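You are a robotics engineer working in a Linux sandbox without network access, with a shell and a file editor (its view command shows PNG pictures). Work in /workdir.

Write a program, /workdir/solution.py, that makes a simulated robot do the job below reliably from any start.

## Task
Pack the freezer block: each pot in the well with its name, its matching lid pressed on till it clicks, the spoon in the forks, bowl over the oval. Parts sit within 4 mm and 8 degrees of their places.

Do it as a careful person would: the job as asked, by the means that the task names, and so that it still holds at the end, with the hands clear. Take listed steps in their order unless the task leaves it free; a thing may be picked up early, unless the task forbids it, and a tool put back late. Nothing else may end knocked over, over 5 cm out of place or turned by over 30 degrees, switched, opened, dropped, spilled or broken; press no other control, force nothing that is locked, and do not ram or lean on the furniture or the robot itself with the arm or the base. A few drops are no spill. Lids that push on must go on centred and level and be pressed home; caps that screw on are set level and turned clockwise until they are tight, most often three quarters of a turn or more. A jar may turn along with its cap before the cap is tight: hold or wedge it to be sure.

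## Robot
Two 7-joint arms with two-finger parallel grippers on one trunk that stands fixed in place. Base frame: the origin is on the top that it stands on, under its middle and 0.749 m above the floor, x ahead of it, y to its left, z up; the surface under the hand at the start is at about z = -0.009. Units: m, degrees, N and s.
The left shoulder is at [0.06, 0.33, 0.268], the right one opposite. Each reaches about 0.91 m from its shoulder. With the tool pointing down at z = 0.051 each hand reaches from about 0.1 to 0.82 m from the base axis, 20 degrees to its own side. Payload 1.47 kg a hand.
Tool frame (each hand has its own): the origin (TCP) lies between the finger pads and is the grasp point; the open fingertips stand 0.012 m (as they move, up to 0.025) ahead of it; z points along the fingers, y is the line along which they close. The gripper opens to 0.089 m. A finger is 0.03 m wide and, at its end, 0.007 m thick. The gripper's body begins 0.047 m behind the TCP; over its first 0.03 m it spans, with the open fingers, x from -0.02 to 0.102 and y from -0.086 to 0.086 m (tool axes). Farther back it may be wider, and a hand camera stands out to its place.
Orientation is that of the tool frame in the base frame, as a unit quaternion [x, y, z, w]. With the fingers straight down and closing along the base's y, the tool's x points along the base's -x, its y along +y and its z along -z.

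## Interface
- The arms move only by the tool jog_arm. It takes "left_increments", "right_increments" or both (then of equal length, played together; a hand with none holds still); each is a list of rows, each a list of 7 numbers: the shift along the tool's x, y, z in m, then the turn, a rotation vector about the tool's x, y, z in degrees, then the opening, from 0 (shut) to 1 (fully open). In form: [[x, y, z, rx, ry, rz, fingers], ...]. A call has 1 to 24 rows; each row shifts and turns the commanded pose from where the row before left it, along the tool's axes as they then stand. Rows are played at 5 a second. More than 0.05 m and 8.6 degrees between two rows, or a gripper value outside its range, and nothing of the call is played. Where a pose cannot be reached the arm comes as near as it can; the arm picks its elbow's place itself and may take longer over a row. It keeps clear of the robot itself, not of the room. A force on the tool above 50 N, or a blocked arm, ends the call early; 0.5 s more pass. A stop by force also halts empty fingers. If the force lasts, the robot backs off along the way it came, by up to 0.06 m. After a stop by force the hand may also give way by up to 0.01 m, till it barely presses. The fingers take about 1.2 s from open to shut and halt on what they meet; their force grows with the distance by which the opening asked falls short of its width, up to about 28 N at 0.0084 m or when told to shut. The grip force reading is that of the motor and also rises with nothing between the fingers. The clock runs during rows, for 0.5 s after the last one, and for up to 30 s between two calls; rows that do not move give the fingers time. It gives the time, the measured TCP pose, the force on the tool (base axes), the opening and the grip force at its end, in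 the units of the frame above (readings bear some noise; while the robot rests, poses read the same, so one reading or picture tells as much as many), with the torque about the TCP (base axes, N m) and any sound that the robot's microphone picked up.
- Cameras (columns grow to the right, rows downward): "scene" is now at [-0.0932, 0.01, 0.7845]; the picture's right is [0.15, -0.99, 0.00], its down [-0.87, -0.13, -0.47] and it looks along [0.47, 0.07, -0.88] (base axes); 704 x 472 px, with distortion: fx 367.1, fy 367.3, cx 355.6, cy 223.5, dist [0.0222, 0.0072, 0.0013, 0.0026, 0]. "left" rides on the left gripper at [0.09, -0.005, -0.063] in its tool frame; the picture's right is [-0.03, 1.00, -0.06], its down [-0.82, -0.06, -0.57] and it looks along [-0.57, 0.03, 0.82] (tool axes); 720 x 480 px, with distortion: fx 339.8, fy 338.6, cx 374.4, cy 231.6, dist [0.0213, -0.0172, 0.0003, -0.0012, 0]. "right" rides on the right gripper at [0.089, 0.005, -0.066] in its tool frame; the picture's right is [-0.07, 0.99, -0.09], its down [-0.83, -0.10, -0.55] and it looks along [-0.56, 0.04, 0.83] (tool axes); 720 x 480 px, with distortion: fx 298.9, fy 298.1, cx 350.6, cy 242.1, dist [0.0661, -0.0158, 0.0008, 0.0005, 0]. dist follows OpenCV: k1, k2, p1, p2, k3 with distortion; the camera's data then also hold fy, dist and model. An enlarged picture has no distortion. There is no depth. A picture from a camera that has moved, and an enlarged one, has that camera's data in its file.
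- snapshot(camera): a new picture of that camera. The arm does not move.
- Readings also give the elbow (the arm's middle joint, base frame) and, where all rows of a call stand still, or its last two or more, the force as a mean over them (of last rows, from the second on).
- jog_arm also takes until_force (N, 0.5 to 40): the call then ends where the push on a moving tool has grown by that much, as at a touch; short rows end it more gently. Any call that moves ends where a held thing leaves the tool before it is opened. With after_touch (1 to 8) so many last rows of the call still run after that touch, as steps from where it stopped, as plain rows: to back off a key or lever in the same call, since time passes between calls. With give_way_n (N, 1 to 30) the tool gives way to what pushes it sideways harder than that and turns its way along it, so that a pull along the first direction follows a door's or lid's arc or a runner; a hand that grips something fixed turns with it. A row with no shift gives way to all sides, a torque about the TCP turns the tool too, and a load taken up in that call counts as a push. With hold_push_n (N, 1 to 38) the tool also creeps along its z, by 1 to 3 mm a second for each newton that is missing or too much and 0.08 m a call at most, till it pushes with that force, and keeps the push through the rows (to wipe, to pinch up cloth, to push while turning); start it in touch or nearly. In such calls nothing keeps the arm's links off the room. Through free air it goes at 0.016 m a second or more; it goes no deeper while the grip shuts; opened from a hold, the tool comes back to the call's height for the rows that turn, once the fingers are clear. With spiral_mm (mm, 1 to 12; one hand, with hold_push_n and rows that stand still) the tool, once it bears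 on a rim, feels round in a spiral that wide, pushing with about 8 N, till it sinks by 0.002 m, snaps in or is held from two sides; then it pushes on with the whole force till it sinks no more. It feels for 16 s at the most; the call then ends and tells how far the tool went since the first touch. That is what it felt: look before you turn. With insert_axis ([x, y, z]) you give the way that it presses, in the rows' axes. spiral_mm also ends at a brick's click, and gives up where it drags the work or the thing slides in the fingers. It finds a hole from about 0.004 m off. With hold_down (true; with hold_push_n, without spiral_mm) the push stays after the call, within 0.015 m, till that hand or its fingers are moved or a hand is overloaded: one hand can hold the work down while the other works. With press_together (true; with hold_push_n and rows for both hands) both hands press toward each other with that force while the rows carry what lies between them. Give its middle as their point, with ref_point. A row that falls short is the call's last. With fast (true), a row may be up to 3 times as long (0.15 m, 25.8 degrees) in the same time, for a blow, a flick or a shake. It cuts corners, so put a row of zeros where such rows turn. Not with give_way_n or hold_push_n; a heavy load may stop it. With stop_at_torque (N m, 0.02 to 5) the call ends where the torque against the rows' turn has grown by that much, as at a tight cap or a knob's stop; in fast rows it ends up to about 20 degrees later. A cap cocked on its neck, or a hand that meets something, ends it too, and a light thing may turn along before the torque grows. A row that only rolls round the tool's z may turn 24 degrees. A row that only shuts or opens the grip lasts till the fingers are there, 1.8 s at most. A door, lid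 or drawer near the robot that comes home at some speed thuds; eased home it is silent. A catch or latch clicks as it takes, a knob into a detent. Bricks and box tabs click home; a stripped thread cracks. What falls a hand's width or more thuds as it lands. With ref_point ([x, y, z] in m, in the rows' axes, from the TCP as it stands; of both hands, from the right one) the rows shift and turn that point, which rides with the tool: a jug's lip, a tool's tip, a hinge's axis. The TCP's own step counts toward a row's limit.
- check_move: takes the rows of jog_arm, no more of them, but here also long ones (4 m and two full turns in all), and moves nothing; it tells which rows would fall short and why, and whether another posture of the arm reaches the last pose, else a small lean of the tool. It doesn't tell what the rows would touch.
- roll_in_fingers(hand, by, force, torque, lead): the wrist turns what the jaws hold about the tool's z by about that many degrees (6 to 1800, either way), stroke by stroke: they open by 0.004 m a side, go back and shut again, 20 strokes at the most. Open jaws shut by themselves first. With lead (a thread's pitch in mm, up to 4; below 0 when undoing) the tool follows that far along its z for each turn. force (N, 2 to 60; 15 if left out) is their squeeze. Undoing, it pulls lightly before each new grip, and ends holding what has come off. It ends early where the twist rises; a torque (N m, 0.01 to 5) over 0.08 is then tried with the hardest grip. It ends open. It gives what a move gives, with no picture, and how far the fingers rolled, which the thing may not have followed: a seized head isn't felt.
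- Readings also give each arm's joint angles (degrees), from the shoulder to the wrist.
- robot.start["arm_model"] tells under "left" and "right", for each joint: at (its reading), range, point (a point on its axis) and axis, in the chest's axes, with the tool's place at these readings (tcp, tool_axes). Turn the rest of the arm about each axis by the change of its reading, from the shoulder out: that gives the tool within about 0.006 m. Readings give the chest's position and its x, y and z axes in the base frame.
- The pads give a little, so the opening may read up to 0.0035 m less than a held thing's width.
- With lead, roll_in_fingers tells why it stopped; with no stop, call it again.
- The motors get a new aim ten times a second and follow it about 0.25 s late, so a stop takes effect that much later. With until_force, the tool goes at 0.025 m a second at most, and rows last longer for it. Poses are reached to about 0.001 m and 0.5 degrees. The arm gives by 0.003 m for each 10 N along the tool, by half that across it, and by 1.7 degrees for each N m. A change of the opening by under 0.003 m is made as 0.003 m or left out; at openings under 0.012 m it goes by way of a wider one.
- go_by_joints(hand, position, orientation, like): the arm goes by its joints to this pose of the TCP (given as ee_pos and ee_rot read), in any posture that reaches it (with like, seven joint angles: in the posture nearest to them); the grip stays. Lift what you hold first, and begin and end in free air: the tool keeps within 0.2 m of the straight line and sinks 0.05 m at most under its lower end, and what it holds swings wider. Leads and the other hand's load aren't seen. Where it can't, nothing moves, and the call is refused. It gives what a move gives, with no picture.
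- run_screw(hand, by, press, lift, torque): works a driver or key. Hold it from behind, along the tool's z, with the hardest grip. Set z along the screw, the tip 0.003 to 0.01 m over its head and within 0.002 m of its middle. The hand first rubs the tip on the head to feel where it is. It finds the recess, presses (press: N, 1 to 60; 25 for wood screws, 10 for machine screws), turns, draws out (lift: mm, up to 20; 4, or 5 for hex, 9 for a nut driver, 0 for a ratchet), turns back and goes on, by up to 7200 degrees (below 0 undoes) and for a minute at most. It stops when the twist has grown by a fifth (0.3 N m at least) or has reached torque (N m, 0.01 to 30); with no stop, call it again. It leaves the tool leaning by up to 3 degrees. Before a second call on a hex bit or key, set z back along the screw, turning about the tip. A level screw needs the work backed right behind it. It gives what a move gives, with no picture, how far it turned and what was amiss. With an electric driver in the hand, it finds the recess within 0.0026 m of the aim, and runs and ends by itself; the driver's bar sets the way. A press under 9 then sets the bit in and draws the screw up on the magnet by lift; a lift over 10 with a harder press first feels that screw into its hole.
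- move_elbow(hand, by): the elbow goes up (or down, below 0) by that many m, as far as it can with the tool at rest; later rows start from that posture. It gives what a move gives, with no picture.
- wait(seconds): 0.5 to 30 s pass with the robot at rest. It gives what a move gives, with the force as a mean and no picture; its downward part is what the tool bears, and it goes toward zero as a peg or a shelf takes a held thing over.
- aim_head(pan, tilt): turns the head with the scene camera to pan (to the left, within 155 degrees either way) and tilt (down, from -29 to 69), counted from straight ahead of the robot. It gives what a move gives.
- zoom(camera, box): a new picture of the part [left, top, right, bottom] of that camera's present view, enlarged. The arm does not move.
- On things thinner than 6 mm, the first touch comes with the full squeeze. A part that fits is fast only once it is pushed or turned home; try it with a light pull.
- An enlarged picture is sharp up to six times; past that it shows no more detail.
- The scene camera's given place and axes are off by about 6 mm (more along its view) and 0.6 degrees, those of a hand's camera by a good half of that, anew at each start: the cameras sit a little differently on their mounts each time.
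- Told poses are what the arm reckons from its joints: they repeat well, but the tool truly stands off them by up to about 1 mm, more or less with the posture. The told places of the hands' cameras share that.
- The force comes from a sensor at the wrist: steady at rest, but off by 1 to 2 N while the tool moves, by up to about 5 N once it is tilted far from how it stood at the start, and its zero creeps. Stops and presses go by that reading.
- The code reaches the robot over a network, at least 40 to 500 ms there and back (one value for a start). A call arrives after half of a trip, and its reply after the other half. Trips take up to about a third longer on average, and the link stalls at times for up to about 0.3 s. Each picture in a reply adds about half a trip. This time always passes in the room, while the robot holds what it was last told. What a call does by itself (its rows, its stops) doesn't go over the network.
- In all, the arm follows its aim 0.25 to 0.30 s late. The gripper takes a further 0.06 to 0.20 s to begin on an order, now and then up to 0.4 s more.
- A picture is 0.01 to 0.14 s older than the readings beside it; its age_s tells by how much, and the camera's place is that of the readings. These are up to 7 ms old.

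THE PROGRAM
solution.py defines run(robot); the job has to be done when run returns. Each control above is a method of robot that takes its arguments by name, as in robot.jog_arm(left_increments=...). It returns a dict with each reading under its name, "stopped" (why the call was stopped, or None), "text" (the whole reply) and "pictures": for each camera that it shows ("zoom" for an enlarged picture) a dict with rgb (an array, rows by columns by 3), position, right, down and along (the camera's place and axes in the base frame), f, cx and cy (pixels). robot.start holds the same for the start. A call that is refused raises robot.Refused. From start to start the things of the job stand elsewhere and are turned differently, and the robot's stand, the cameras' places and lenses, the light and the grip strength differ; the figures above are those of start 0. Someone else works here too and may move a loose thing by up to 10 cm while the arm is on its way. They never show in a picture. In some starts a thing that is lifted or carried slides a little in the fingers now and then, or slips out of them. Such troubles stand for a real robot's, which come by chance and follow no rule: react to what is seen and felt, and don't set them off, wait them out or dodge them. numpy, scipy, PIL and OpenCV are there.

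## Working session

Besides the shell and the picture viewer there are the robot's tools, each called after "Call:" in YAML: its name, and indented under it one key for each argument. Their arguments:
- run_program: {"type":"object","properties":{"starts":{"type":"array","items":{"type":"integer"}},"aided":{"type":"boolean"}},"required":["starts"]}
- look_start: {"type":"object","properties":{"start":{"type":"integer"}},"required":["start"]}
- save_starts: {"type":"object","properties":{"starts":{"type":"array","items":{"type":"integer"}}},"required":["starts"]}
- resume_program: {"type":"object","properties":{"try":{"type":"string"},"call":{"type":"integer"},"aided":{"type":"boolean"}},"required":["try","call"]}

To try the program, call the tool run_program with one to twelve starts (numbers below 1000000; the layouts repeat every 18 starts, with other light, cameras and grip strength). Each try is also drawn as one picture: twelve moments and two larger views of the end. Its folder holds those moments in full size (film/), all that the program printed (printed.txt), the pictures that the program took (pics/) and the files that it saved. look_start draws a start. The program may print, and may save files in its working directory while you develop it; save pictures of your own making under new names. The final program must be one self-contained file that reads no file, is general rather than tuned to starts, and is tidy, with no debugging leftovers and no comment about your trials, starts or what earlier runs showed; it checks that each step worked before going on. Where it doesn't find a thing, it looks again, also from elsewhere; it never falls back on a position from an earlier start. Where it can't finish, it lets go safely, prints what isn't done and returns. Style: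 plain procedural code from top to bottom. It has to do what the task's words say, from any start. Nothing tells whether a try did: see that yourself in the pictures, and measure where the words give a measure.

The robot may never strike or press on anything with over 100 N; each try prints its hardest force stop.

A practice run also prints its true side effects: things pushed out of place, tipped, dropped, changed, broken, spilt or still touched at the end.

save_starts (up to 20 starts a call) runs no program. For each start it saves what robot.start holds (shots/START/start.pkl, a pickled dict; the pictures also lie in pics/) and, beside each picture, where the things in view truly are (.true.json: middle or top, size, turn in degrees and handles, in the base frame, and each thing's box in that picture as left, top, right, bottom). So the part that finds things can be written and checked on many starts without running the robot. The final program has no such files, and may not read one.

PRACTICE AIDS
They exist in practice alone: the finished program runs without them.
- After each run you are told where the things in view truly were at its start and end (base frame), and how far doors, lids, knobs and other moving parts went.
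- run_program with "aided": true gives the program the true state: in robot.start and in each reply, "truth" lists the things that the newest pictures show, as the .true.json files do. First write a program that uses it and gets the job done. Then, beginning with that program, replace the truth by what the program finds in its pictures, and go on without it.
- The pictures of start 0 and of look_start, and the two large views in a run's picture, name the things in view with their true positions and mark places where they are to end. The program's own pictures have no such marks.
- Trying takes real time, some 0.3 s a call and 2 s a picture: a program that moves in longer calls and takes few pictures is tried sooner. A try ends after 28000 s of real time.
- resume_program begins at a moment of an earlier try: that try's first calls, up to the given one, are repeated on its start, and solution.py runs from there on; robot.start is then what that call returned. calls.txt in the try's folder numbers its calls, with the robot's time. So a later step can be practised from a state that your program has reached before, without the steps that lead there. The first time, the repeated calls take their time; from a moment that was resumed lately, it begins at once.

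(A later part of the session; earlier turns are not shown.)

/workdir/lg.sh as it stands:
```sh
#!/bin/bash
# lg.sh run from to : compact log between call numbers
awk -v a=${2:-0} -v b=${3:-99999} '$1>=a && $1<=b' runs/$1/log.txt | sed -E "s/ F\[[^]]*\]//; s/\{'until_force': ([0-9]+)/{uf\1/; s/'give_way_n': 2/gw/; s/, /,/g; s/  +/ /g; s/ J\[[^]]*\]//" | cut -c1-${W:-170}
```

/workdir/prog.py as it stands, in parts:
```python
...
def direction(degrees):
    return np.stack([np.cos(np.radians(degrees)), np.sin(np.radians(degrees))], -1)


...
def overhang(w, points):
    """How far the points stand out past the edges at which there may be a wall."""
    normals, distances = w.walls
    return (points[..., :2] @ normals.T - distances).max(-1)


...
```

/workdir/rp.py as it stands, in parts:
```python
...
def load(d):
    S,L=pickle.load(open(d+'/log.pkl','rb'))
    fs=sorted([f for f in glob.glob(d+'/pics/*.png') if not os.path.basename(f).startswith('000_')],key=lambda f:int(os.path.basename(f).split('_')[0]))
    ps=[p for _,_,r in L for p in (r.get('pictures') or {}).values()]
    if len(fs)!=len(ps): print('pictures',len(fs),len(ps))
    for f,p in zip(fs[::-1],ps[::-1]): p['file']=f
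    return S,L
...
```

Call:
run_program:
  starts: [67,72,73,74,75,76,77]
  aided: false

```text
start 67: the program ran to its end; ended at 879 s after 533 calls; force stops 0; side effects: none; picture: runs/033_start67/film.png
truly, at the start (base frame, m): freezer block middle [0.286, -0.137, 0.015], turned 164.0 degrees; carrot pot middle [0.218, 0.07, 0.02], turned -5.0 degrees; pea pot middle [0.288, 0.046, 0.02], turned -77.0 degrees; beetroot pot middle [-0.002, 0.124, 0.02], turned -166.0 degrees; pumpkin pot middle [0.349, 0.233, 0.02], turned -22.0 degrees; tomato pot middle [0.244, 0.23, 0.02], turned 33.0 degrees; lentil pot middle [0.388, 0.085, 0.02], turned -133.0 degrees; weaning spoon middle [-0.053, -0.441, 0.004], turned 1.0 degrees; orange pot lid middle [-0.051, -0.234, 0.003], turned -76.0 degrees; green pot lid middle [0.324, -0.499, 0.003], turned 34.0 degrees; purple pot lid middle [0.04, -0.131, 0.003], turned 31.0 degrees; red pot lid middle [0.264, -0.352, 0.003], turned -146.0 degrees; brown pot lid middle [0.47, -0.406, 0.003], turned 14.0 degrees
truly, at the end (base frame, m): freezer block middle [0.286, -0.137, 0.015], turned 164.0 degrees; carrot pot middle [0.346, -0.218, 0.028], turned -62.0 degrees; pea pot middle [0.27, -0.195, 0.028], turned -101.0 degrees; beetroot pot middle [0.194, -0.173, 0.028], turned 80.0 degrees; pumpkin pot middle [0.368, -0.139, 0.028], turned -60.0 degrees; tomato pot middle [0.292, -0.118, 0.028], turned -2.0 degrees; lentil pot middle [0.216, -0.095, 0.028], turned 167.0 degrees; weaning spoon middle [0.309, -0.057, 0.028], turned 164.0 degrees; orange pot lid middle [0.346, -0.218, 0.051], turned 164.0 degrees; green pot lid middle [0.27, -0.195, 0.051], turned 93.0 degrees; purple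 pot lid middle [0.194, -0.173, 0.051], turned 14.0 degrees; yellow pot lid middle [0.368, -0.139, 0.051], turned -156.0 degrees; red pot lid middle [0.292, -0.118, 0.051], turned -103.0 degrees; brown pot lid middle [0.216, -0.095, 0.051], turned 58.0 degrees
The freezer block is packed.
calls 520 cpu 101

start 72: the program ran to its end; ended at 617 s after 438 calls; force stops 0; side effects: none; picture: runs/033_start72/film.png
truly, at the start (base frame, m): freezer block middle [0.314, 0.151, 0.01], turned -89.0 degrees; carrot pot middle [0.552, 0.25, 0.014], turned -111.0 degrees; pea pot middle [0.47, 0.12, 0.014], turned -115.0 degrees; beetroot pot middle [0.423, 0.397, 0.014], turned 172.0 degrees; pumpkin pot middle [0.085, 0.18, 0.014], turned 24.0 degrees; tomato pot middle [0.284, 0.523, 0.014], turned 6.0 degrees; lentil pot middle [0.606, 0.313, 0.014], turned 15.0 degrees; weaning spoon middle [0.262, -0.243, -0.002], turned 0.0 degrees; orange pot lid middle [0.112, 0.005, -0.003], turned -178.0 degrees; green pot lid middle [0.381, -0.1, -0.003], turned -21.0 degrees; purple pot lid middle [0.492, -0.196, -0.003], turned -132.0 degrees; yellow pot lid middle [0.25, -0.329, -0.003], turned -137.0 degrees; red pot lid middle [0.327, -0.356, -0.003], turned -17.0 degrees; brown pot lid middle [0.118, -0.186, -0.003], turned 172.0 degrees
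truly, at the end (base frame, m): freezer block middle [0.312, 0.15, 0.01], turned -90.0 degrees; carrot pot middle [0.375, 0.231, 0.022], turned -163.0 degrees; pea pot middle [0.376, 0.15, 0.022], turned -113.0 degrees; beetroot pot middle [0.375, 0.07, 0.022], turned 114.0 degrees; pumpkin pot middle [0.292, 0.232, 0.022], turned 40.0 degrees; tomato pot middle [0.292, 0.151, 0.022], turned -82.0 degrees; lentil pot middle [0.292, 0.068, 0.022], turned -39.0 degrees; weaning spoon middle [0.226, 0.15, 0.022], turned -89.0 degrees; orange pot lid middle [0.375, 0.231, 0.046], turned -116.0 degrees; green pot lid middle [0.376, 0.15, 0.046], turned -20.0 degrees; purple pot lid middle [0.375, 0.07, 0.046], turned -105.0 degrees; yellow pot lid middle [0.292, 0.232, 0.046], turned -73.0 degrees; red pot lid middle [0.292, 0.151, 0.046], turned 47.0 degrees; brown pot lid middle [0.292, 0.068, 0.046], turned -161.0 degrees
The freezer block is packed.
calls 432 cpu 52

start 73: the program ran to its end; ended at 633 s after 415 calls; force stops 0; side effects: none; picture: runs/033_start73/film.png
truly, at the start (base frame, m): freezer block middle [0.35, 0.057, 0.017], turned -90.0 degrees; carrot pot middle [0.531, 0.15, 0.021], turned -57.0 degrees; pea pot middle [0.171, 0.152, 0.021], turned 120.0 degrees; beetroot pot middle [0.457, 0.235, 0.021], turned 14.0 degrees; pumpkin pot middle [0.297, 0.341, 0.021], turned -150.0 degrees; tomato pot middle [0.258, 0.427, 0.021], turned -138.0 degrees; lentil pot middle [0.486, 0.376, 0.021], turned 124.0 degrees; weaning spoon middle [0.322, -0.217, 0.006], turned 84.0 degrees; orange pot lid middle [0.256, -0.122, 0.005], turned 152.0 degrees; green pot lid middle [0.545, -0.341, 0.005], turned 140.0 degrees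; purple pot lid middle [0.466, -0.136, 0.005], turned -162.0 degrees; yellow pot lid middle [0.137, 0.023, 0.005], turned 157.0 degrees; red pot lid middle [0.245, -0.215, 0.005], turned -87.0 degrees; brown pot lid middle [0.597, 0.006, 0.005], turned 140.0 degrees
truly, at the end (base frame, m): freezer block middle [0.349, 0.058, 0.017], turned -90.0 degrees; carrot pot middle [0.408, 0.133, 0.029], turned -87.0 degrees; pea pot middle [0.408, 0.059, 0.029], turned 107.0 degrees; beetroot pot middle [0.408, -0.016, 0.029], turned 0.0 degrees; pumpkin pot middle [0.331, 0.134, 0.029], turned 177.0 degrees; tomato pot middle [0.331, 0.058, 0.029], turned -169.0 degrees; lentil pot middle [0.331, -0.018, 0.029], turned 68.0 degrees; weaning spoon middle [0.271, 0.059, 0.029], turned -91.0 degrees; orange pot lid middle [0.408, 0.133, 0.051], turned 180.0 degrees; green pot lid middle [0.408, 0.059, 0.051], turned -123.0 degrees; purple pot lid middle [0.408, -0.016, 0.051], turned -151.0 degrees; yellow pot lid middle [0.331, 0.134, 0.051], turned 173.0 degrees; red pot lid middle [0.331, 0.058, 0.051], turned -56.0 degrees; brown pot lid middle [0.331, -0.018, 0.051], turned 120.0 degrees
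The freezer block is packed.
calls 415 cpu 79

start 74: the program ran to its end; ended at 563 s after 390 calls; force stops 0; side effects: none; picture: runs/033_start74/film.png
truly, at the start (base frame, m): freezer block middle [0.306, 0.035, 0.013], turned -72.0 degrees; carrot pot middle [0.486, -0.055, 0.018], turned 1.0 degrees; pea pot middle [0.566, 0.091, 0.018], turned -163.0 degrees; beetroot pot middle [0.478, 0.082, 0.018], turned -177.0 degrees; pumpkin pot middle [0.511, 0.277, 0.018], turned -122.0 degrees; tomato pot middle [0.074, 0.135, 0.018], turned -22.0 degrees; lentil pot middle [0.388, 0.264, 0.018], turned -164.0 degrees; weaning spoon middle [0.549, -0.509, 0.001], turned 138.0 degrees; orange pot lid middle [0.615, -0.265, 0.0], turned -163.0 degrees; green pot lid middle [0.572, -0.024, 0.0], turned 154.0 degrees; purple pot lid middle [0.467, -0.278, 0.0], turned 89.0 degrees; yellow pot lid middle [0.276, -0.316, 0.0], turned 76.0 degrees; red pot lid middle [0.215, -0.193, 0.0], turned 124.0 degrees; brown pot lid middle [0.434, -0.429, 0.0], turned -58.0 degrees
truly, at the end (base frame, m): freezer block middle [0.305, 0.035, 0.013], turned -72.0 degrees; carrot pot middle [0.341, 0.134, 0.026], turned 2.0 degrees; pea pot middle [0.367, 0.056, 0.026], turned 172.0 degrees; beetroot pot middle [0.392, -0.022, 0.026], turned 171.0 degrees; pumpkin pot middle [0.261, 0.108, 0.026], turned -138.0 degrees; tomato pot middle [0.286, 0.028, 0.026], turned 3.0 degrees; lentil pot middle [0.312, -0.049, 0.026], turned 172.0 degrees; weaning spoon middle [0.224, 0.009, 0.026], turned -72.0 degrees; orange pot lid middle [0.341, 0.134, 0.05], turned -104.0 degrees; green pot lid middle [0.367, 0.056, 0.05], turned -170.0 degrees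; purple pot lid middle [0.392, -0.022, 0.05], turned 150.0 degrees; yellow pot lid middle [0.261, 0.108, 0.05], turned 157.0 degrees; red pot lid middle [0.286, 0.028, 0.05], turned 143.0 degrees; brown pot lid middle [0.312, -0.049, 0.05], turned 58.0 degrees
The freezer block is packed.
calls 390 cpu 52

start 75: the program ran to its end; ended at 760 s after 438 calls; force stops 0; side effects: none; picture: runs/033_start75/film.png
truly, at the start (base frame, m): freezer block middle [0.32, 0.098, 0.012], turned -86.0 degrees; carrot pot middle [0.111, 0.171, 0.017], turned 40.0 degrees; pea pot middle [0.252, 0.492, 0.017], turned -69.0 degrees; beetroot pot middle [0.298, 0.412, 0.017], turned 90.0 degrees; pumpkin pot middle [0.531, 0.325, 0.017], turned 14.0 degrees; tomato pot middle [0.211, 0.29, 0.017], turned 107.0 degrees; lentil pot middle [0.526, 0.171, 0.017], turned 162.0 degrees; weaning spoon middle [0.284, -0.321, 0.0], turned -91.0 degrees; orange pot lid middle [0.118, -0.07, -0.001], turned -155.0 degrees; green pot lid middle [0.393, -0.128, -0.001], turned 98.0 degrees; purple pot lid middle [0.469, 0.069, -0.001], turned -18.0 degrees; yellow pot lid middle [0.451, -0.261, -0.001], turned -45.0 degrees; red pot lid middle [0.613, -0.146, -0.001], turned 67.0 degrees; brown pot lid middle [0.57, 0.032, -0.001], turned -100.0 degrees
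truly, at the end (base frame, m): freezer block middle [0.318, 0.097, 0.012], turned -86.0 degrees; carrot pot middle [0.378, 0.183, 0.025], turned 70.0 degrees; pea pot middle [0.383, 0.1, 0.025], turned -136.0 degrees; beetroot pot middle [0.388, 0.018, 0.025], turned 21.0 degrees; pumpkin pot middle [0.293, 0.18, 0.025], turned -41.0 degrees; tomato pot middle [0.298, 0.097, 0.025], turned 89.0 degrees; lentil pot middle [0.303, 0.015, 0.025], turned 138.0 degrees; weaning spoon middle [0.231, 0.093, 0.025], turned -87.0 degrees; orange pot lid middle [0.378, 0.183, 0.049], turned -51.0 degrees; green pot lid middle [0.383, 0.1, 0.049], turned 139.0 degrees; purple pot lid middle [0.388, 0.018, 0.049], turned -61.0 degrees; yellow pot lid middle [0.293, 0.18, 0.049], turned -41.0 degrees; red pot lid middle [0.298, 0.097, 0.049], turned 104.0 degrees; brown pot lid middle [0.303, 0.015, 0.049], turned -95.0 degrees
The freezer block is packed.
calls 435 cpu 79

start 76: the program ran to its end; ended at 675 s after 386 calls; force stops 0; side effects: none; picture: runs/033_start76/film.png
truly, at the start (base frame, m): freezer block middle [0.219, 0.026, 0.012], turned -81.0 degrees; carrot pot middle [0.599, 0.12, 0.017], turned -132.0 degrees; pea pot middle [0.435, 0.384, 0.017], turned -1.0 degrees; beetroot pot middle [0.586, 0.275, 0.017], turned -36.0 degrees; pumpkin pot middle [0.231, 0.374, 0.017], turned -6.0 degrees; tomato pot middle [0.157, 0.249, 0.017], turned -44.0 degrees; lentil pot middle [0.306, 0.227, 0.017], turned 140.0 degrees; weaning spoon middle [0.321, -0.427, 0.0], turned -10.0 degrees; orange pot lid middle [0.487, -0.166, -0.001], turned -77.0 degrees; green pot lid middle [0.4, -0.172, -0.001], turned 141.0 degrees; purple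 pot lid middle [0.389, 0.256, -0.001], turned 45.0 degrees; yellow pot lid middle [0.25, -0.285, -0.001], turned -166.0 degrees; red pot lid middle [0.595, 0.009, -0.001], turned 45.0 degrees; brown pot lid middle [0.395, -0.038, -0.001], turned 115.0 degrees; desk calendar middle [0.649, 0.578, 0.053], turned -61.0 degrees
truly, at the end (base frame, m): freezer block middle [0.219, 0.026, 0.012], turned -81.0 degrees; carrot pot middle [0.272, 0.122, 0.026], turned -149.0 degrees; pea pot middle [0.286, 0.036, 0.026], turned -55.0 degrees; beetroot pot middle [0.299, -0.05, 0.026], turned -74.0 degrees; pumpkin pot middle [0.185, 0.107, 0.026], turned -43.0 degrees; tomato pot middle [0.198, 0.023, 0.026], turned -56.0 degrees; lentil pot middle [0.211, -0.062, 0.026], turned 136.0 degrees; weaning spoon middle [0.13, 0.013, 0.026], turned -81.0 degrees; orange pot lid middle [0.272, 0.122, 0.051], turned -44.0 degrees; green pot lid middle [0.286, 0.036, 0.051], turned 131.0 degrees; purple pot lid middle [0.299, -0.05, 0.051], turned 15.0 degrees; yellow pot lid middle [0.185, 0.107, 0.051], turned 144.0 degrees; red pot lid middle [0.198, 0.023, 0.051], turned 81.0 degrees; brown pot lid middle [0.211, -0.062, 0.051], turned 92.0 degrees
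The freezer block is packed.
calls 386 cpu 50

start 77: the program ran to its end; ended at 576 s after 415 calls; force stops 0; side effects: none; picture: runs/033_start77/film.png
truly, at the start (base frame, m): freezer block middle [0.209, -0.091, 0.017], turned -110.0 degrees; carrot pot middle [0.138, 0.17, 0.021], turned 19.0 degrees; pea pot middle [0.446, 0.251, 0.021], turned 177.0 degrees; beetroot pot middle [0.422, -0.059, 0.021], turned -72.0 degrees; pumpkin pot middle [0.323, 0.085, 0.021], turned 171.0 degrees; tomato pot middle [0.551, 0.027, 0.021], turned -55.0 degrees; lentil pot middle [0.405, 0.057, 0.021], turned 167.0 degrees; weaning spoon middle [0.303, -0.505, 0.006], turned -78.0 degrees; orange pot lid middle [0.488, -0.33, 0.005], turned -44.0 degrees; purple pot lid middle [0.398, -0.512, 0.005], turned 99.0 degrees; yellow pot lid middle [0.433, -0.184, 0.005], turned -17.0 degrees; red pot lid middle [0.358, -0.316, 0.005], turned -32.0 degrees; brown pot lid middle [0.293, -0.379, 0.005], turned -126.0 degrees
truly, at the end (base frame, m): freezer block middle [0.209, -0.091, 0.017], turned -110.0 degrees; carrot pot middle [0.291, -0.039, 0.029], turned -13.0 degrees; pea pot middle [0.265, -0.111, 0.029], turned 126.0 degrees; beetroot pot middle [0.238, -0.182, 0.029], turned -106.0 degrees; pumpkin pot middle [0.218, -0.012, 0.029], turned 178.0 degrees; tomato pot middle [0.191, -0.083, 0.029], turned -77.0 degrees; lentil pot middle [0.165, -0.155, 0.029], turned 127.0 degrees; weaning spoon middle [0.134, -0.061, 0.029], turned -110.0 degrees; orange pot lid middle [0.291, -0.039, 0.051], turned 41.0 degrees; green pot lid middle [0.265, -0.111, 0.051], turned 24.0 degrees; purple pot lid middle [0.238, -0.182, 0.051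], turned 145.0 degrees; yellow pot lid middle [0.218, -0.012, 0.051], turned 20.0 degrees; red pot lid middle [0.191, -0.083, 0.051], turned -6.0 degrees; brown pot lid middle [0.165, -0.155, 0.051], turned -91.0 degrees
The freezer block is packed.
calls 414 cpu 59
```

```bash
cd /workdir; python story.py 033_start{67,72,73,74,75,76,77}; for s in 67 72 73 74 75 76 77; do echo "$s snaps $(grep -c 'HEARD.*snap' runs/033_start$s/log.txt) other: $(grep HEARD runs/033_start$s/log.txt | grep -v snap | cut -c1-60 | tr '\n' ';') refused $(grep -c REFUSED runs/033_start$s/log.txt)"; done; grep -h -E "STOP|REFUSED|SWING" runs/033_start67/log.txt | cut -c1-260
```

```text
== 033_start67
PACKED beetroot pot | Pr-27 SLIP REFUSED@140 SWING@140 i@149 i@160 REFUSED@173 SWING@173 REFUSED@177 SWING@177 REFUSED@180 SWING@180 NOPLAN REFUSED@183 SWING@183 REFUSED@192 SWING@192 REFUSED@195 SWING@195 REFUSED@195 SWING@195 REFUSED@195 SWING@195 REFUSED@195 SWING@195 NOPLAN REFUSED@195 SWING@195 t-4.1 DRAG_left_beetroot_pot@202 i@215 REFUSED@216 SWING@216 STOP@220 SWING@220 Pl10 i@246 Pr60 SLIP i@267 REFUSED@271 SWING@271 i@279 Pr70
PACKED spoon [309.6, | Pr-27 DRIFT@508 DRIFT@509
== 033_start72
PACKED pea pot | REFUSED@96 SWING@96 STOP@106 SWING@106 STOP@107 SWING@107 Pl0
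PACKED tomato pot | Pl0 MOVED pickF Pl0
PACKED pumpkin pot | REFUSED@216 SWING@216 REFUSED@216 SWING@216 REFUSED@216 SWING@216 Pl-20
PACKED lentil lid | REFUSED@386 SWING@386 REFUSED@386 SWING@386 Pl-20
== 033_start73
PACKED pea pot | Pr0 MOVED pickF Pr10 SLIP i@81 i@88 Pl-27 i@115 Pl0
PACKED beetroot pot | Pl0 SLIP i@188 Pr0
== 033_start74
PACKED pea pot | Pl0 MOVED pickF Pl0
== 033_start75
PACKED tomato pot | Pr-10 SLIP i@98 Pr0
PACKED carrot pot | REFUSED@117 SWING@117 REFUSED@117 SWING@117 REFUSED@117 SWING@117 Pl-20
PACKED pumpkin pot | Pl0 SLIP i@174 i@181 Pl0
PACKED lentil lid | Pl0 SLIP i@370 i@378 t-0.0 Pr0
== 033_start76
PACKED beetroot pot | Pl0 MOVED pickF Pl0
== 033_start77
PACKED carrot pot | REFUSED@118 SWING@118 Pr10
PACKED beetroot lid | Pr-10 pickF Pr-10
PACKED lentil lid | Pr-10 SLIP i@347 i@354 t-0.1 Pr-10
PACKED spoon [132.7, | Pr-27 pickF Pr-27
67 snaps 6 other:  refused 13
72 snaps 6 other:  refused 6
73 snaps 6 other:  refused 0
74 snaps 6 other:  refused 0
75 snaps 6 other:  refused 3
76 snaps 6 other:  refused 0
77 snaps 6 other:  refused 1
135 192s    STOP stopped in row 5 (right hand): the held thing left the tool; the commanded pose is now the measured one
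140 198s    REFUSED go_by_joints it found no way there; nothing moved
140 198s   SWING FAILED [91.78, 0.47, 0.18, 0.0, -0.0, -8.0, 0.0] right [58.9, 85.4, 181.9] w88.7 F[0.1, 0.2, 0.5] J[83, -9, 4, 136, 10, 51, 104]
173 264s    REFUSED go_by_joints it found no way there; nothing moved
173 264s   SWING FAILED [74.54, 0.52, 0.32, 121.2, -0.0, 70.0, -0.0] right [444.4, -126.3, 529.9] w88.7 F[0.4, 0.4, 0.7] J[18, -25, 2, 104, 17, 72, -30]
177 269s    REFUSED go_by_joints it found no way there; nothing moved
177 269s   SWING FAILED [-115.07, 0.25, 0.16, 130.81, 0.0, 0.0, -0.0] left [-51.3, 100.8, 172.3] w88.7 F[-0.8, 0.3, 0.4] J[100, -54, 3, 171, 24, 56, 106]
180 277s    REFUSED go_by_joints it found no way there; nothing moved
180 277s   SWING FAILED [-89.75, 0.2, 0.18, 105.49, -0.0, -27.0, -0.0] left [-39.8, 104.4, 172.2] w88.7 F[-0.4, 0.3, 0.5] J[99, -56, 0, 172, 22, 58, -75]
183 285s    REFUSED go_by_joints it found no way there; nothing moved
183 285s   SWING FAILED [74.54, 0.52, 0.32, 121.2, -0.0, 70.0, -0.0] right [445.1, -125.6, 530.0] w88.7 F[0.5, 0.1, 0.8] J[18, -25, 1, 104, 17, 72, -31]
192 299s    REFUSED go_by_joints it found no way there; nothing moved
192 299s   SWING FAILED [-115.07, 0.25, 0.16, 130.81, 0.0, 0.0, -0.0] left [-53.9, 99.7, 161.0] w88.7 F[-0.4, 0.3, 0.3] J[107, -47, 3, 168, 13, 54, 118]
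195 307s    REFUSED go_by_joints it found no way there; nothing moved
195 307s   SWING FAILED [-95.21, 0.2, 0.17, 110.96, -0.0, -20.0, -0.0] left [-39.2, 103.6, 172.8] w88.7 F[-0.4, 0.6, 0.1] J[99, -56, 0, 172, 22, 58, -76]
195 307s    REFUSED go_by_joints it found no way there; nothing moved
195 307s   SWING FAILED [-89.75, 0.2, 0.18, 105.49, -0.0, -27.0, -0.0] left [-39.2, 103.6, 172.8] w88.7 F[-0.4, 0.6, 0.1] J[99, -56, 0, 172, 22, 58, -76]
195 307s    REFUSED go_by_joints it found no way there; nothing moved
195 307s   SWING FAILED [-126.47, 0.31, 0.17, 142.21, 0.0, 20.0, -0.0] left [-39.2, 103.6, 172.8] w88.7 F[-0.4, 0.6, 0.1] J[99, -56, 0, 172, 22, 58, -76]
195 307s    REFUSED go_by_joints it found no way there; nothing moved
195 307s   SWING FAILED [-126.47, 0.31, 0.17, -37.79, 0.0, -20.0, -0.0] left [-39.2, 103.6, 172.8] w88.7 F[-0.4, 0.6, 0.1] J[99, -56, 0, 172, 22, 58, -76]
195 307s    REFUSED go_by_joints it found no way there; nothing moved
195 307s   SWING FAILED [-114.85, 0.25, 0.16, -50.15, 0.0, 0.0, 0.0] left [-39.2, 103.6, 172.8] w88.7 F[-0.4, 0.6, 0.1] J[99, -56, 0, 172, 22, 58, -76]
216 357s    REFUSED go_by_joints it found no way there; nothing moved
216 357s   SWING FAILED [77.16, 0.52, 0.28, 117.18, 0.0, 60.0, 0.0] right [-1.8, 116.6, 175.2] w88.7 F[0.2, 0.3, 0.3] J[81, 0, 8, 128, 28, 54, -104]
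220 365s    STOP stopped (left hand): the arm was blocked (arm near the robot's body); the commanded pose is now the measured one
220 365s   SWING FAILED [-117.96, 0.24, 0.16, -47.7, 0.0, 0.0, 0.0] left [104.2, 78.7, 250.7] w88.7 F[-0.7, -0.4, -0.1] J[81, -41, 2, 148, -3, 78, -30]
258 435s    STOP stopped in row 13 (right hand): the held thing left the tool; the commanded pose is now the measured one
271 464s    REFUSED go_by_joints it found no way there; nothing moved
271 464s   SWING FAILED [86.33, 0.44, 0.18, 109.43, 0.0, -8.0, -0.0] right [120.4, 90.5, 182.0] w88.7 F[0.0, 0.6, -0.2] J[59, -2, 20, 126, 8, 60, 51]
317 549s    STOP stopped in row 5 (left hand): it sank and bears again, or is held from two sides; the commanded pose is now the measured one
336 578s    STOP stopped in row 5 (left hand): it sank and bears again, or is held from two sides; the commanded pose is now the measured one
```

```bash
cd /workdir && grep -h -E "blocked|REFUSED|SWING" runs/033_start7{2,5,7}/log.txt | cut -c1-230; echo; grep -c "blocked" runs/02[3-9]_*/log.txt runs/03[0-3]_*/log.txt | grep -v ':0'; W=170 ./lg.sh 033_start72 90 112
```

```text
96 101s    REFUSED go_by_joints it found no way there; nothing moved
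96 101s   SWING FAILED [-78.72, 0.5, 0.16, 110.1, -0.0, -8.0, -0.0] left [117.3, -8.9, 178.5] w88.7 F[0.0, 0.2, 0.2] J[78, -15, 2, 139, 0, 63, 0]
106 118s    STOP stopped (right hand): the arm was blocked; the commanded pose is now the measured one
106 118s   SWING FAILED [125.48, 0.24, 0.15, -127.7, 0.0, 22.0, -0.0] right [270.5, -123.2, 383.5] w88.7 F[0.1, 0.7, 0.1] J[55, -45, 2, 133, -17, 82, 60]
107 119s    STOP stopped (right hand): the arm was blocked; the commanded pose is now the measured one
107 119s   SWING FAILED [10.09, 0.24, 0.15, 127.7, -0.0, 22.0, -0.0] right [272.5, -122.1, 383.5] w88.7 F[0.1, 0.5, 0.2] J[55, -45, 2, 133, -17, 81, 58]
216 287s    REFUSED go_by_joints it found no way there; nothing moved
216 287s   SWING FAILED [83.44, 0.47, 0.15, 36.56, -0.0, 10.0, 0.0] right [396.9, -134.3, 451.8] w88.7 F[0.4, 0.3, 0.0] J[27, -28, 0, 112, 4, 78, -12]
216 287s    REFUSED go_by_joints it found no way there; nothing moved
216 287s   SWING FAILED [77.62, 0.48, 0.17, -107.62, 0.0, -20.0, 0.0] right [396.9, -134.3, 451.8] w88.7 F[0.4, 0.3, 0.0] J[27, -28, 0, 112, 4, 78, -12]
216 287s    REFUSED go_by_joints it found no way there; nothing moved
216 287s   SWING FAILED [78.36, 0.46, 0.17, 61.64, 0.0, 20.0, -0.0] right [396.9, -134.3, 451.8] w88.7 F[0.4, 0.3, 0.0] J[27, -28, 0, 112, 4, 78, -12]
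386 546s    REFUSED go_by_joints it found no way there; nothing moved
386 546s   SWING FAILED [-79.24, 0.5, 0.15, -70.76, -0.0, 10.0, 0.0] left [411.2, 178.2, 489.3] w14.4 F[-0.2, 0.2, 0.5] J[19, -27, 0, 105, 6, 84, -17]
386 546s    REFUSED go_by_joints it found no way there; nothing moved
386 546s   SWING FAILED [-79.59, 0.5, 0.15, 119.59, -0.0, -10.0, -0.0] left [411.2, 178.2, 489.3] w14.4 F[-0.2, 0.2, 0.5] J[19, -27, 0, 105, 6, 84, -17]
117 188s    REFUSED go_by_joints it found no way there; nothing moved
117 188s   SWING FAILED [84.37, 0.46, 0.16, -4.37, -0.0, 10.0, 0.0] right [299.1, 95.6, 154.0] w64.0 F[0.2, 0.1, -0.1] J[63, 8, -2, 121, 0, 51, 21]
117 188s    REFUSED go_by_joints it found no way there; nothing moved
117 188s   SWING FAILED [79.51, 0.48, 0.16, 60.49, 0.0, 10.0, 0.0] right [299.1, 95.6, 154.0] w64.0 F[0.2, 0.1, -0.1] J[63, 8, -2, 121, 0, 51, 21]
117 188s    REFUSED go_by_joints it found no way there; nothing moved
117 188s   SWING FAILED [79.51, 0.48, 0.16, -119.51, -0.0, -10.0, -0.0] right [299.1, 95.6, 154.0] w64.0 F[0.2, 0.1, -0.1] J[63, 8, -2, 121, 0, 51, 21]
118 146s    REFUSED go_by_joints it found no way there; nothing moved
118 146s   SWING FAILED [77.34, 0.47, 0.16, 42.66, -0.0, 10.0, 0.0] right [409.9, -190.8, 490.4] w88.8 F[0.1, 0.0, 0.2] J[19, -28, 0, 106, 4, 84, -11]

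runs/033_start67/log.txt:1
runs/033_start72/log.txt:2
96 101s CLOSE 3 lid [112.3,4.9] {'pot': 0.49,'lid': 0.04} 31 0.42
96 101s REFUSED go_by_joints it found no way there; nothing moved
96 101s SWING FAILED [-78.72,0.5,0.16,110.1,-0.0,-8.0,-0.0] left [117.3,-8.9,178.5] w88.7
106 118s STOP stopped (right hand): the arm was blocked; the commanded pose is now the measured one
106 118s SWING FAILED [125.48,0.24,0.15,-127.7,0.0,22.0,-0.0] right [270.5,-123.2,383.5] w88.7
107 119s STOP stopped (right hand): the arm was blocked; the commanded pose is now the measured one
107 119s SWING FAILED [10.09,0.24,0.15,127.7,-0.0,22.0,-0.0] right [272.5,-122.1,383.5] w88.7
111 125s CLOSE 3 lid [118.2,-185.2] {'pot': 0.35,'lid': 0.02} 26 0.25
```

```bash
cd /workdir && cat > t20.py <<'E'
import pickle,sys,numpy as np
run,a,b=sys.argv[1],int(sys.argv[2]),int(sys.argv[3])
s,L=pickle.load(open(f'runs/{run}/log.pkl','rb'))
for i in range(a-1,b):
    n,k,r=L[i]
    if 'left_ee_pos' not in r or n=='snapshot': print(i+1,n,k.get('camera','')); continue
    h=k.get('hand') or ('left' if 'left_increments' in k else 'right'); o='left' if h=='right' else 'right'
    print(i+1,round(r['time_s'],1),n,h,'to',np.round(k.get('position',[]),3),np.round(k.get('like',[])).astype(int),'at',r[h+'_ee_pos'],np.round(r[h+'_joint angles']).astype(int),'el',np.round(r[h+'_elbow'],2),'| o',np.round(r[o+'_ee_pos'],2),np.round(r[o+'_elbow'],2),(r['stopped'] or '')[:50])
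E
python t20.py 033_start72 96 112; grep walls runs/033_start72/log.txt; ls runs/033_start72/film; python - <<'E'
import pickle
s,L=pickle.load(open('/workdir/runs/033_start72/log.pkl','rb'))
print(L[105][2]['text'][:600])
E
```

```text
96 snapshot left
97 104.8 go_by_joints left to [ 0.182 -0.157  0.146] [  68   11    0  120   29   51 -104] at [0.1817, -0.1564, 0.1455] [  67   11    1  120   28   51 -104] el [0.1  0.23 0.55] | o [ 0.39 -0.33  0.6 ] [-0.02 -0.33  0.55] 
98 snapshot left
99 105.9 jog_arm left to [] [] at [0.1813, -0.1563, 0.1689] [  67    9    1  118   27   54 -102] el [0.1  0.24 0.55] | o [ 0.39 -0.33  0.6 ] [-0.02 -0.33  0.55] 
100 108.7 go_by_joints left to [ 0.11  -0.118  0.146] [ 84  -8   0 149   0  17   0] at [0.1099, -0.1173, 0.1461] [ 80  -8   4 149   1  17  -1] el [0.06 0.32 0.56] | o [ 0.39 -0.33  0.6 ] [-0.02 -0.33  0.55] 
101 snapshot left
102 109.8 jog_arm left to [] [] at [0.1102, -0.1171, 0.1695] [ 80 -11   4 148   2  21  -1] el [0.06 0.33 0.57] | o [ 0.39 -0.33  0.6 ] [-0.02 -0.33  0.55] 
103 111.3 go_by_joints left to [ 0.291 -0.01   0.3  ] [ 56 -30   0 140   0  47   0] at [0.2913, -0.0094, 0.3008] [ 55 -30   1 140   1  47  -1] el [0.   0.41 0.55] | o [ 0.39 -0.33  0.6 ] [-0.02 -0.33  0.55] 
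104 114.0 go_by_joints left to [0.393 0.33  0.6  ] [  0 -26   0  84   0 100   0] at [0.3923, 0.3291, 0.6001] [  0 -26   0  84   0 100   0] el [-0.02  0.33  0.56] | o [ 0.39 -0.33  0.6 ] [-0.02 -0.33  0.56] 
105 115.8 go_by_joints right to [ 0.389 -0.29   0.565] [ 10 -31   0  95  -4  94   9] at [0.3892, -0.29, 0.5655] [  9 -31   0  95  -3  94   8] el [-0.04 -0.35  0.55] | o [0.39 0.33 0.6 ] [-0.02  0.33  0.56] 
106 117.7 go_by_joints right to [ 0.244 -0.11   0.356] [ 67 -47   0 139 -21  81  70] at [0.2705, -0.1232, 0.3835] [ 55 -45   2 133 -17  82  60] el [-0.04 -0.47  0.51] | o [0.39 0.33 0.6 ] [-0.02  0.33  0.56] stopped (right hand): the arm was blocked; the com
107 118.6 go_by_joints right to [ 0.292 -0.11   0.35 ] [ 51 -46   0 141 -13  68  36] at [0.2725, -0.1221, 0.3835] [ 55 -45   2 133 -17  81  58] el [-0.04 -0.47  0.51] | o [0.39 0.33 0.6 ] [-0.02  0.33  0.55] stopped (right hand): the arm was blocked; the com
108 120.8 go_by_joints right to [ 0.393 -0.33   0.6  ] [  0 -26   0  84   0 100   0] at [0.3928, -0.3307, 0.6001] [  0 -26   0  84   0 100   0] el [-0.02 -0.33  0.56] | o [0.39 0.33 0.6 ] [-0.02  0.33  0.55] 
109 122.7 go_by_joints left to [0.412 0.223 0.488] [ 18 -22   0  98  -2  94   9] at [0.4126, 0.2235, 0.488] [ 17 -22   1  98  -1  94   9] el [-0.    0.35  0.56] | o [ 0.39 -0.33  0.6 ] [-0.02 -0.33  0.55] 
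110 125.3 go_by_joints left to [ 0.15  -0.165  0.151] [73 26  0 95 16 80 33] at [0.1507, -0.1645, 0.1506] [71 26  2 95 15 79 34] el [0.11 0.17 0.51] | o [ 0.39 -0.33  0.6 ] [-0.02 -0.33  0.55] 
111 snapshot left
112 127.7 jog_arm left to [] [] at [0.1505, -0.1645, 0.1742] [71 24  2 93 15 82 35] el [0.11 0.17 0.51] | o [ 0.39 -0.33  0.6 ] [-0.02 -0.33  0.55] 
3 0s walls [ -5.  85. -95.] [0.71 0.93 0.5 ]
8 8s walls [ -5.  85. -95.] [0.71 0.93 0.5 ]
135 158s walls [ -5.  85. -95.] [0.71 0.93 0.5 ]
00_0s.png
01_21s.png
02_51s.png
03_99s.png
04_141s.png
05_194s.png
06_248s.png
07_344s.png
08_432s.png
09_508s.png
10_589s.png
11_617s.png
time_s: 117.7
left_ee_pos: [0.3922, 0.3292, 0.6001]
left_ee_rot: [0.982, 0.001, 0.19, 0.001]
left_contact_force: [-0.6, 0.2, 0.1]
left_torque: [-0.03, -0.09, -0.01]
left_width: 0.0887
left_grip_force: 0.0
left_joint angles: [0.0, -25.9, 0.1, 84.1, 0.1, 99.9, 0.1]
left_elbow: [-0.0211, 0.3301, 0.555]
right_ee_pos: [0.2705, -0.1232, 0.3835]
right_ee_rot: [0.983, -0.015, 0.181, 0.008]
right_contact_force: [0.1, 0.7, 0.1]
right_torque: [-0.1, 0.03, -0.05]
right_width: 0.0887
right_grip_force: 0.1
right_joint angles: [55.2, -45.1, 2.4, 133.1, -16.6, 81.7, 59.8]
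right_elbow: [-0.0392, -0.4689, 0.512
```

View /workdir/runs/033_start72/film.png

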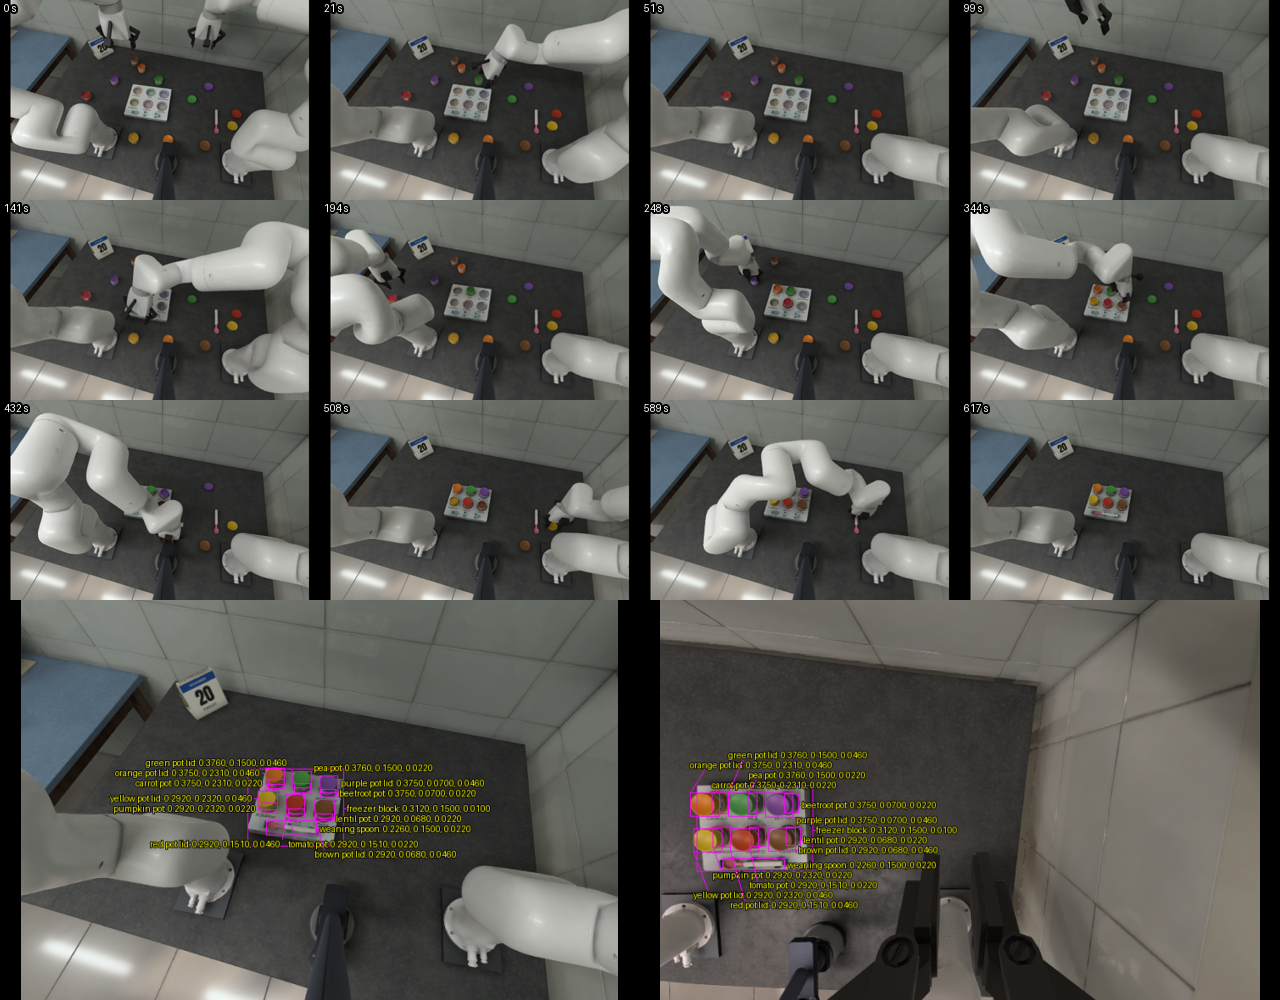

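```bash
cd /workdir && cat t12.py; cat > t21.py <<'E'
import pickle,sys,re,glob,numpy as np
from prog import *
for d in sorted(sum([glob.glob(f'runs/{p}_start*') for p in sys.argv[1:]],[])):
    try: s,L=pickle.load(open(d+'/log.pkl','rb'))
    except Exception: continue
    l=[x for x in open(d+'/log.txt') if ' walls ' in x][-1]
    a,b=[np.array(x.split(),float) for x in re.findall(r'\[(.*?)\]',l)]
    w=SimpleNamespace(walls=(direction(a),b))
    worst=[]
    for i,(n,k,r) in enumerate(L):
        if n in('go_by_joints','jog_arm'):
            h=k.get('hand') or ('left' if 'left_increments' in k else 'right')
            worst.append((round(float(overhang(w,np.array(r[h+'_elbow']))+.085),3),i+1,n[0]+h[0]))
    worst.sort(reverse=True)
    print(d[5:],int(d.split('start')[1])%18,b,worst[:3],sum(x[0]>.03 for x in worst))
E
OMP_NUM_THREADS=1 python t21.py 028 029 030 031 033
```

```text
from sn import *
import glob,sys
def tool_at(S,hand,joints):
    m=S['arm_model'][hand]; tool=pose(m['tcp']); tool[:3,:3]=np.array(m['tool_axes']).T
    for p,x,a in list(zip(m['point'],m['axis'],joints-np.array(m['at'])))[::-1]: tool=pose(p,np.array(x)*a)@pose(-np.array(p))@tool
    return pose(S['chest position'])@tool
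body=np.vstack(HAND_BODY+gripper_pieces(.0887))
for d in sorted(sum((glob.glob('runs/'+a+'*') for a in sys.argv[1:]),[])):
    S,L=pickle.load(open(d+'/log.pkl','rb')); w=SimpleNamespace(**pickle.loads(zlib.decompress(pickle.load(open(d+'/snap.pkl','rb'))[0][2]))[0]); prev=S; R=[]
    for n,(nm,k,r) in enumerate(L):
        if nm in('go_by_joints','jog_arm'):
            h=k.get('hand') or ('left' if 'left_increments' in k else 'right'); J=np.linspace(prev[h+'_joint angles'],k['like'] if r['stopped'] and 'like' in k else r[h+'_joint angles'],11 if 'like' in k else 2)
            o=[overhang(w,apply(tool_at(S,h,j),body)).max() for j in J]; R.append((round(max(o),3).item(),n+1,nm[0],round(max(o[0],o[-1]),3).item()))
            if r['stopped'] and 'like' in k: print('  stop',np.array(o)*1e3)
        if 'left_ee_pos' in r: prev=r
    print(d[5:],sorted(R)[::-1][:3])
028_start36 0 [0.7  0.95 0.48] [(0.01, 1085, 'gr'), (0.009, 1019, 'gr'), (0.009, 828, 'gr')] 0
028_start38 2 [0.79 0.72 0.55] [(-0.037, 321, 'jl'), (-0.053, 761, 'jl'), (-0.058, 320, 'jl')] 0
028_start41 5 [0.76 0.68 0.75] [(-0.166, 15, 'jr'), (-0.17, 13, 'gr'), (-0.173, 218, 'jl')] 0
028_start44 8 [0.76 0.45 0.95] [(0.018, 89, 'gr'), (0.0, 85, 'gr'), (-0.005, 84, 'gr')] 0
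028_start45 9 [0.79 0.43 0.85] [(0.024, 70, 'gl'), (0.022, 900, 'gl'), (0.019, 77, 'gl')] 0
028_start47 11 [0.6  1.03 0.39] [(0.034, 814, 'gr'), (0.005, 743, 'gr'), (-0.003, 610, 'gr')] 1
029_start20 2 [0.79 0.73 0.71] [(-0.123, 78, 'gl'), (-0.157, 81, 'jl'), (-0.218, 84, 'jl')] 0
029_start23 5 [0.78 0.69 0.77] [(-0.184, 15, 'jr'), (-0.189, 13, 'gr'), (-0.209, 400, 'gr')] 0
029_start24 6 [0.79 0.86 0.56] [(-0.096, 324, 'jr'), (-0.112, 58, 'gr'), (-0.132, 333, 'gr')] 0
029_start26 8 [0.77 0.44 0.98] [(0.057, 98, 'gr'), (0.047, 97, 'gr'), (0.033, 105, 'gr')] 3
029_start27 9 [0.8  0.42 0.86] [(0.053, 60, 'gl'), (0.045, 68, 'gl'), (0.037, 59, 'gl')] 5
029_start28 10 [0.77 0.63 0.81] [(-0.124, 16, 'jr'), (-0.129, 14, 'gr'), (-0.145, 155, 'jr')] 0
029_start29 11 [0.61 1.06 0.39] [(0.034, 473, 'gr'), (0.033, 455, 'gr'), (0.028, 457, 'gr')] 2
029_start37 1 [0.77 0.86 0.56] [(-0.063, 351, 'gr'), (-0.07, 344, 'gr'), (-0.074, 346, 'gr')] 0
029_start39 3 [0.75 0.56 0.86] [(-0.13, 74, 'gr'), (-0.138, 385, 'gr'), (-0.144, 299, 'gr')] 0
029_start54 0 [0.71 0.93 0.49] [(-0.005, 86, 'gr'), (-0.012, 82, 'gr'), (-0.031, 182, 'gr')] 0
030_start14 14 [0.79 0.71 0.7 ] [(-0.198, 105, 'jl'), (-0.209, 106, 'gl'), (-0.211, 503, 'jl')] 0
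030_start15 15 [0.71 0.84 0.58] [(0.005, 491, 'gr'), (-0.011, 110, 'gr'), (-0.012, 112, 'gr')] 0
030_start16 16 [0.78 0.75 0.71] [(-0.217, 878, 'gr'), (-0.22, 69, 'gl'), (-0.225, 1313, 'gl')] 0
030_start17 17 [0.78 0.8  0.61] [(-0.081, 366, 'gr'), (-0.093, 797, 'jr'), (-0.094, 790, 'gr')] 0
030_start40 4 [0.8  0.58 0.85] [(-0.052, 330, 'jr'), (-0.064, 801, 'gr'), (-0.064, 766, 'gr')] 0
030_start43 7 [0.74 0.84 0.42] [(0.063, 415, 'gl'), (0.061, 870, 'gl'), (0.06, 416, 'gl')] 17
031_start16 16 [0.78 0.75 0.71] [(-0.207, 169, 'gl'), (-0.218, 68, 'gl'), (-0.231, 182, 'gl')] 0
031_start40 4 [0.8  0.58 0.85] [(-0.069, 207, 'gr'), (-0.082, 409, 'gr'), (-0.083, 206, 'jr')] 0
031_start42 6 [0.77 0.88 0.56] [(-0.094, 377, 'jr'), (-0.112, 58, 'gr'), (-0.142, 4, 'gr')] 0
031_start46 10 [0.77 0.63 0.81] [(-0.089, 254, 'gr'), (-0.115, 16, 'jr'), (-0.118, 253, 'jr')] 0
031_start48 12 [0.76 0.75 0.66] [(-0.056, 79, 'gl'), (-0.086, 82, 'jl'), (-0.118, 78, 'gl')] 0
031_start49 13 [0.7  0.7  0.74] [(-0.094, 175, 'gl'), (-0.132, 178, 'jl'), (-0.134, 334, 'jr')] 0
031_start50 14 [0.79 0.74 0.7 ] [(-0.253, 348, 'jr'), (-0.253, 347, 'jr'), (-0.258, 292, 'gl')] 0
031_start51 15 [0.7  0.59 0.84] [(-0.013, 253, 'gr'), (-0.02, 92, 'gr'), (-0.024, 94, 'gr')] 0
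031_start52 16 [0.78 0.73 0.71] [(-0.221, 57, 'gl'), (-0.226, 93, 'gr'), (-0.248, 61, 'gl')] 0
031_start53 17 [0.78 0.62 0.79] [(-0.133, 335, 'jr'), (-0.147, 224, 'gr'), (-0.149, 163, 'jr')] 0
033_start67 13 [0.71 0.55 0.75] [(0.083, 194, 'gl'), (0.083, 179, 'gl'), (0.082, 237, 'jl')] 22
033_start72 0 [0.71 0.93 0.5 ] [(0.056, 107, 'gr'), (0.056, 106, 'gr'), (-0.012, 88, 'gr')] 2
033_start73 1 [0.78 0.86 0.57] [(-0.127, 343, 'gr'), (-0.128, 55, 'gr'), (-0.13, 394, 'gr')] 0
033_start74 2 [0.79 0.73 0.71] [(-0.122, 77, 'gl'), (-0.123, 127, 'gl'), (-0.139, 79, 'gl')] 0
033_start75 3 [0.76 0.57 0.85] [(-0.14, 100, 'gr'), (-0.14, 77, 'gr'), (-0.147, 432, 'gr')] 0
033_start76 4 [0.79 0.57 0.86] [(-0.063, 204, 'gr'), (-0.073, 383, 'gr'), (-0.077, 203, 'jr')] 0
033_start77 5 [0.75 0.69 0.75] [(-0.165, 15, 'jr'), (-0.169, 13, 'gr'), (-0.227, 389, 'gr')] 0
```

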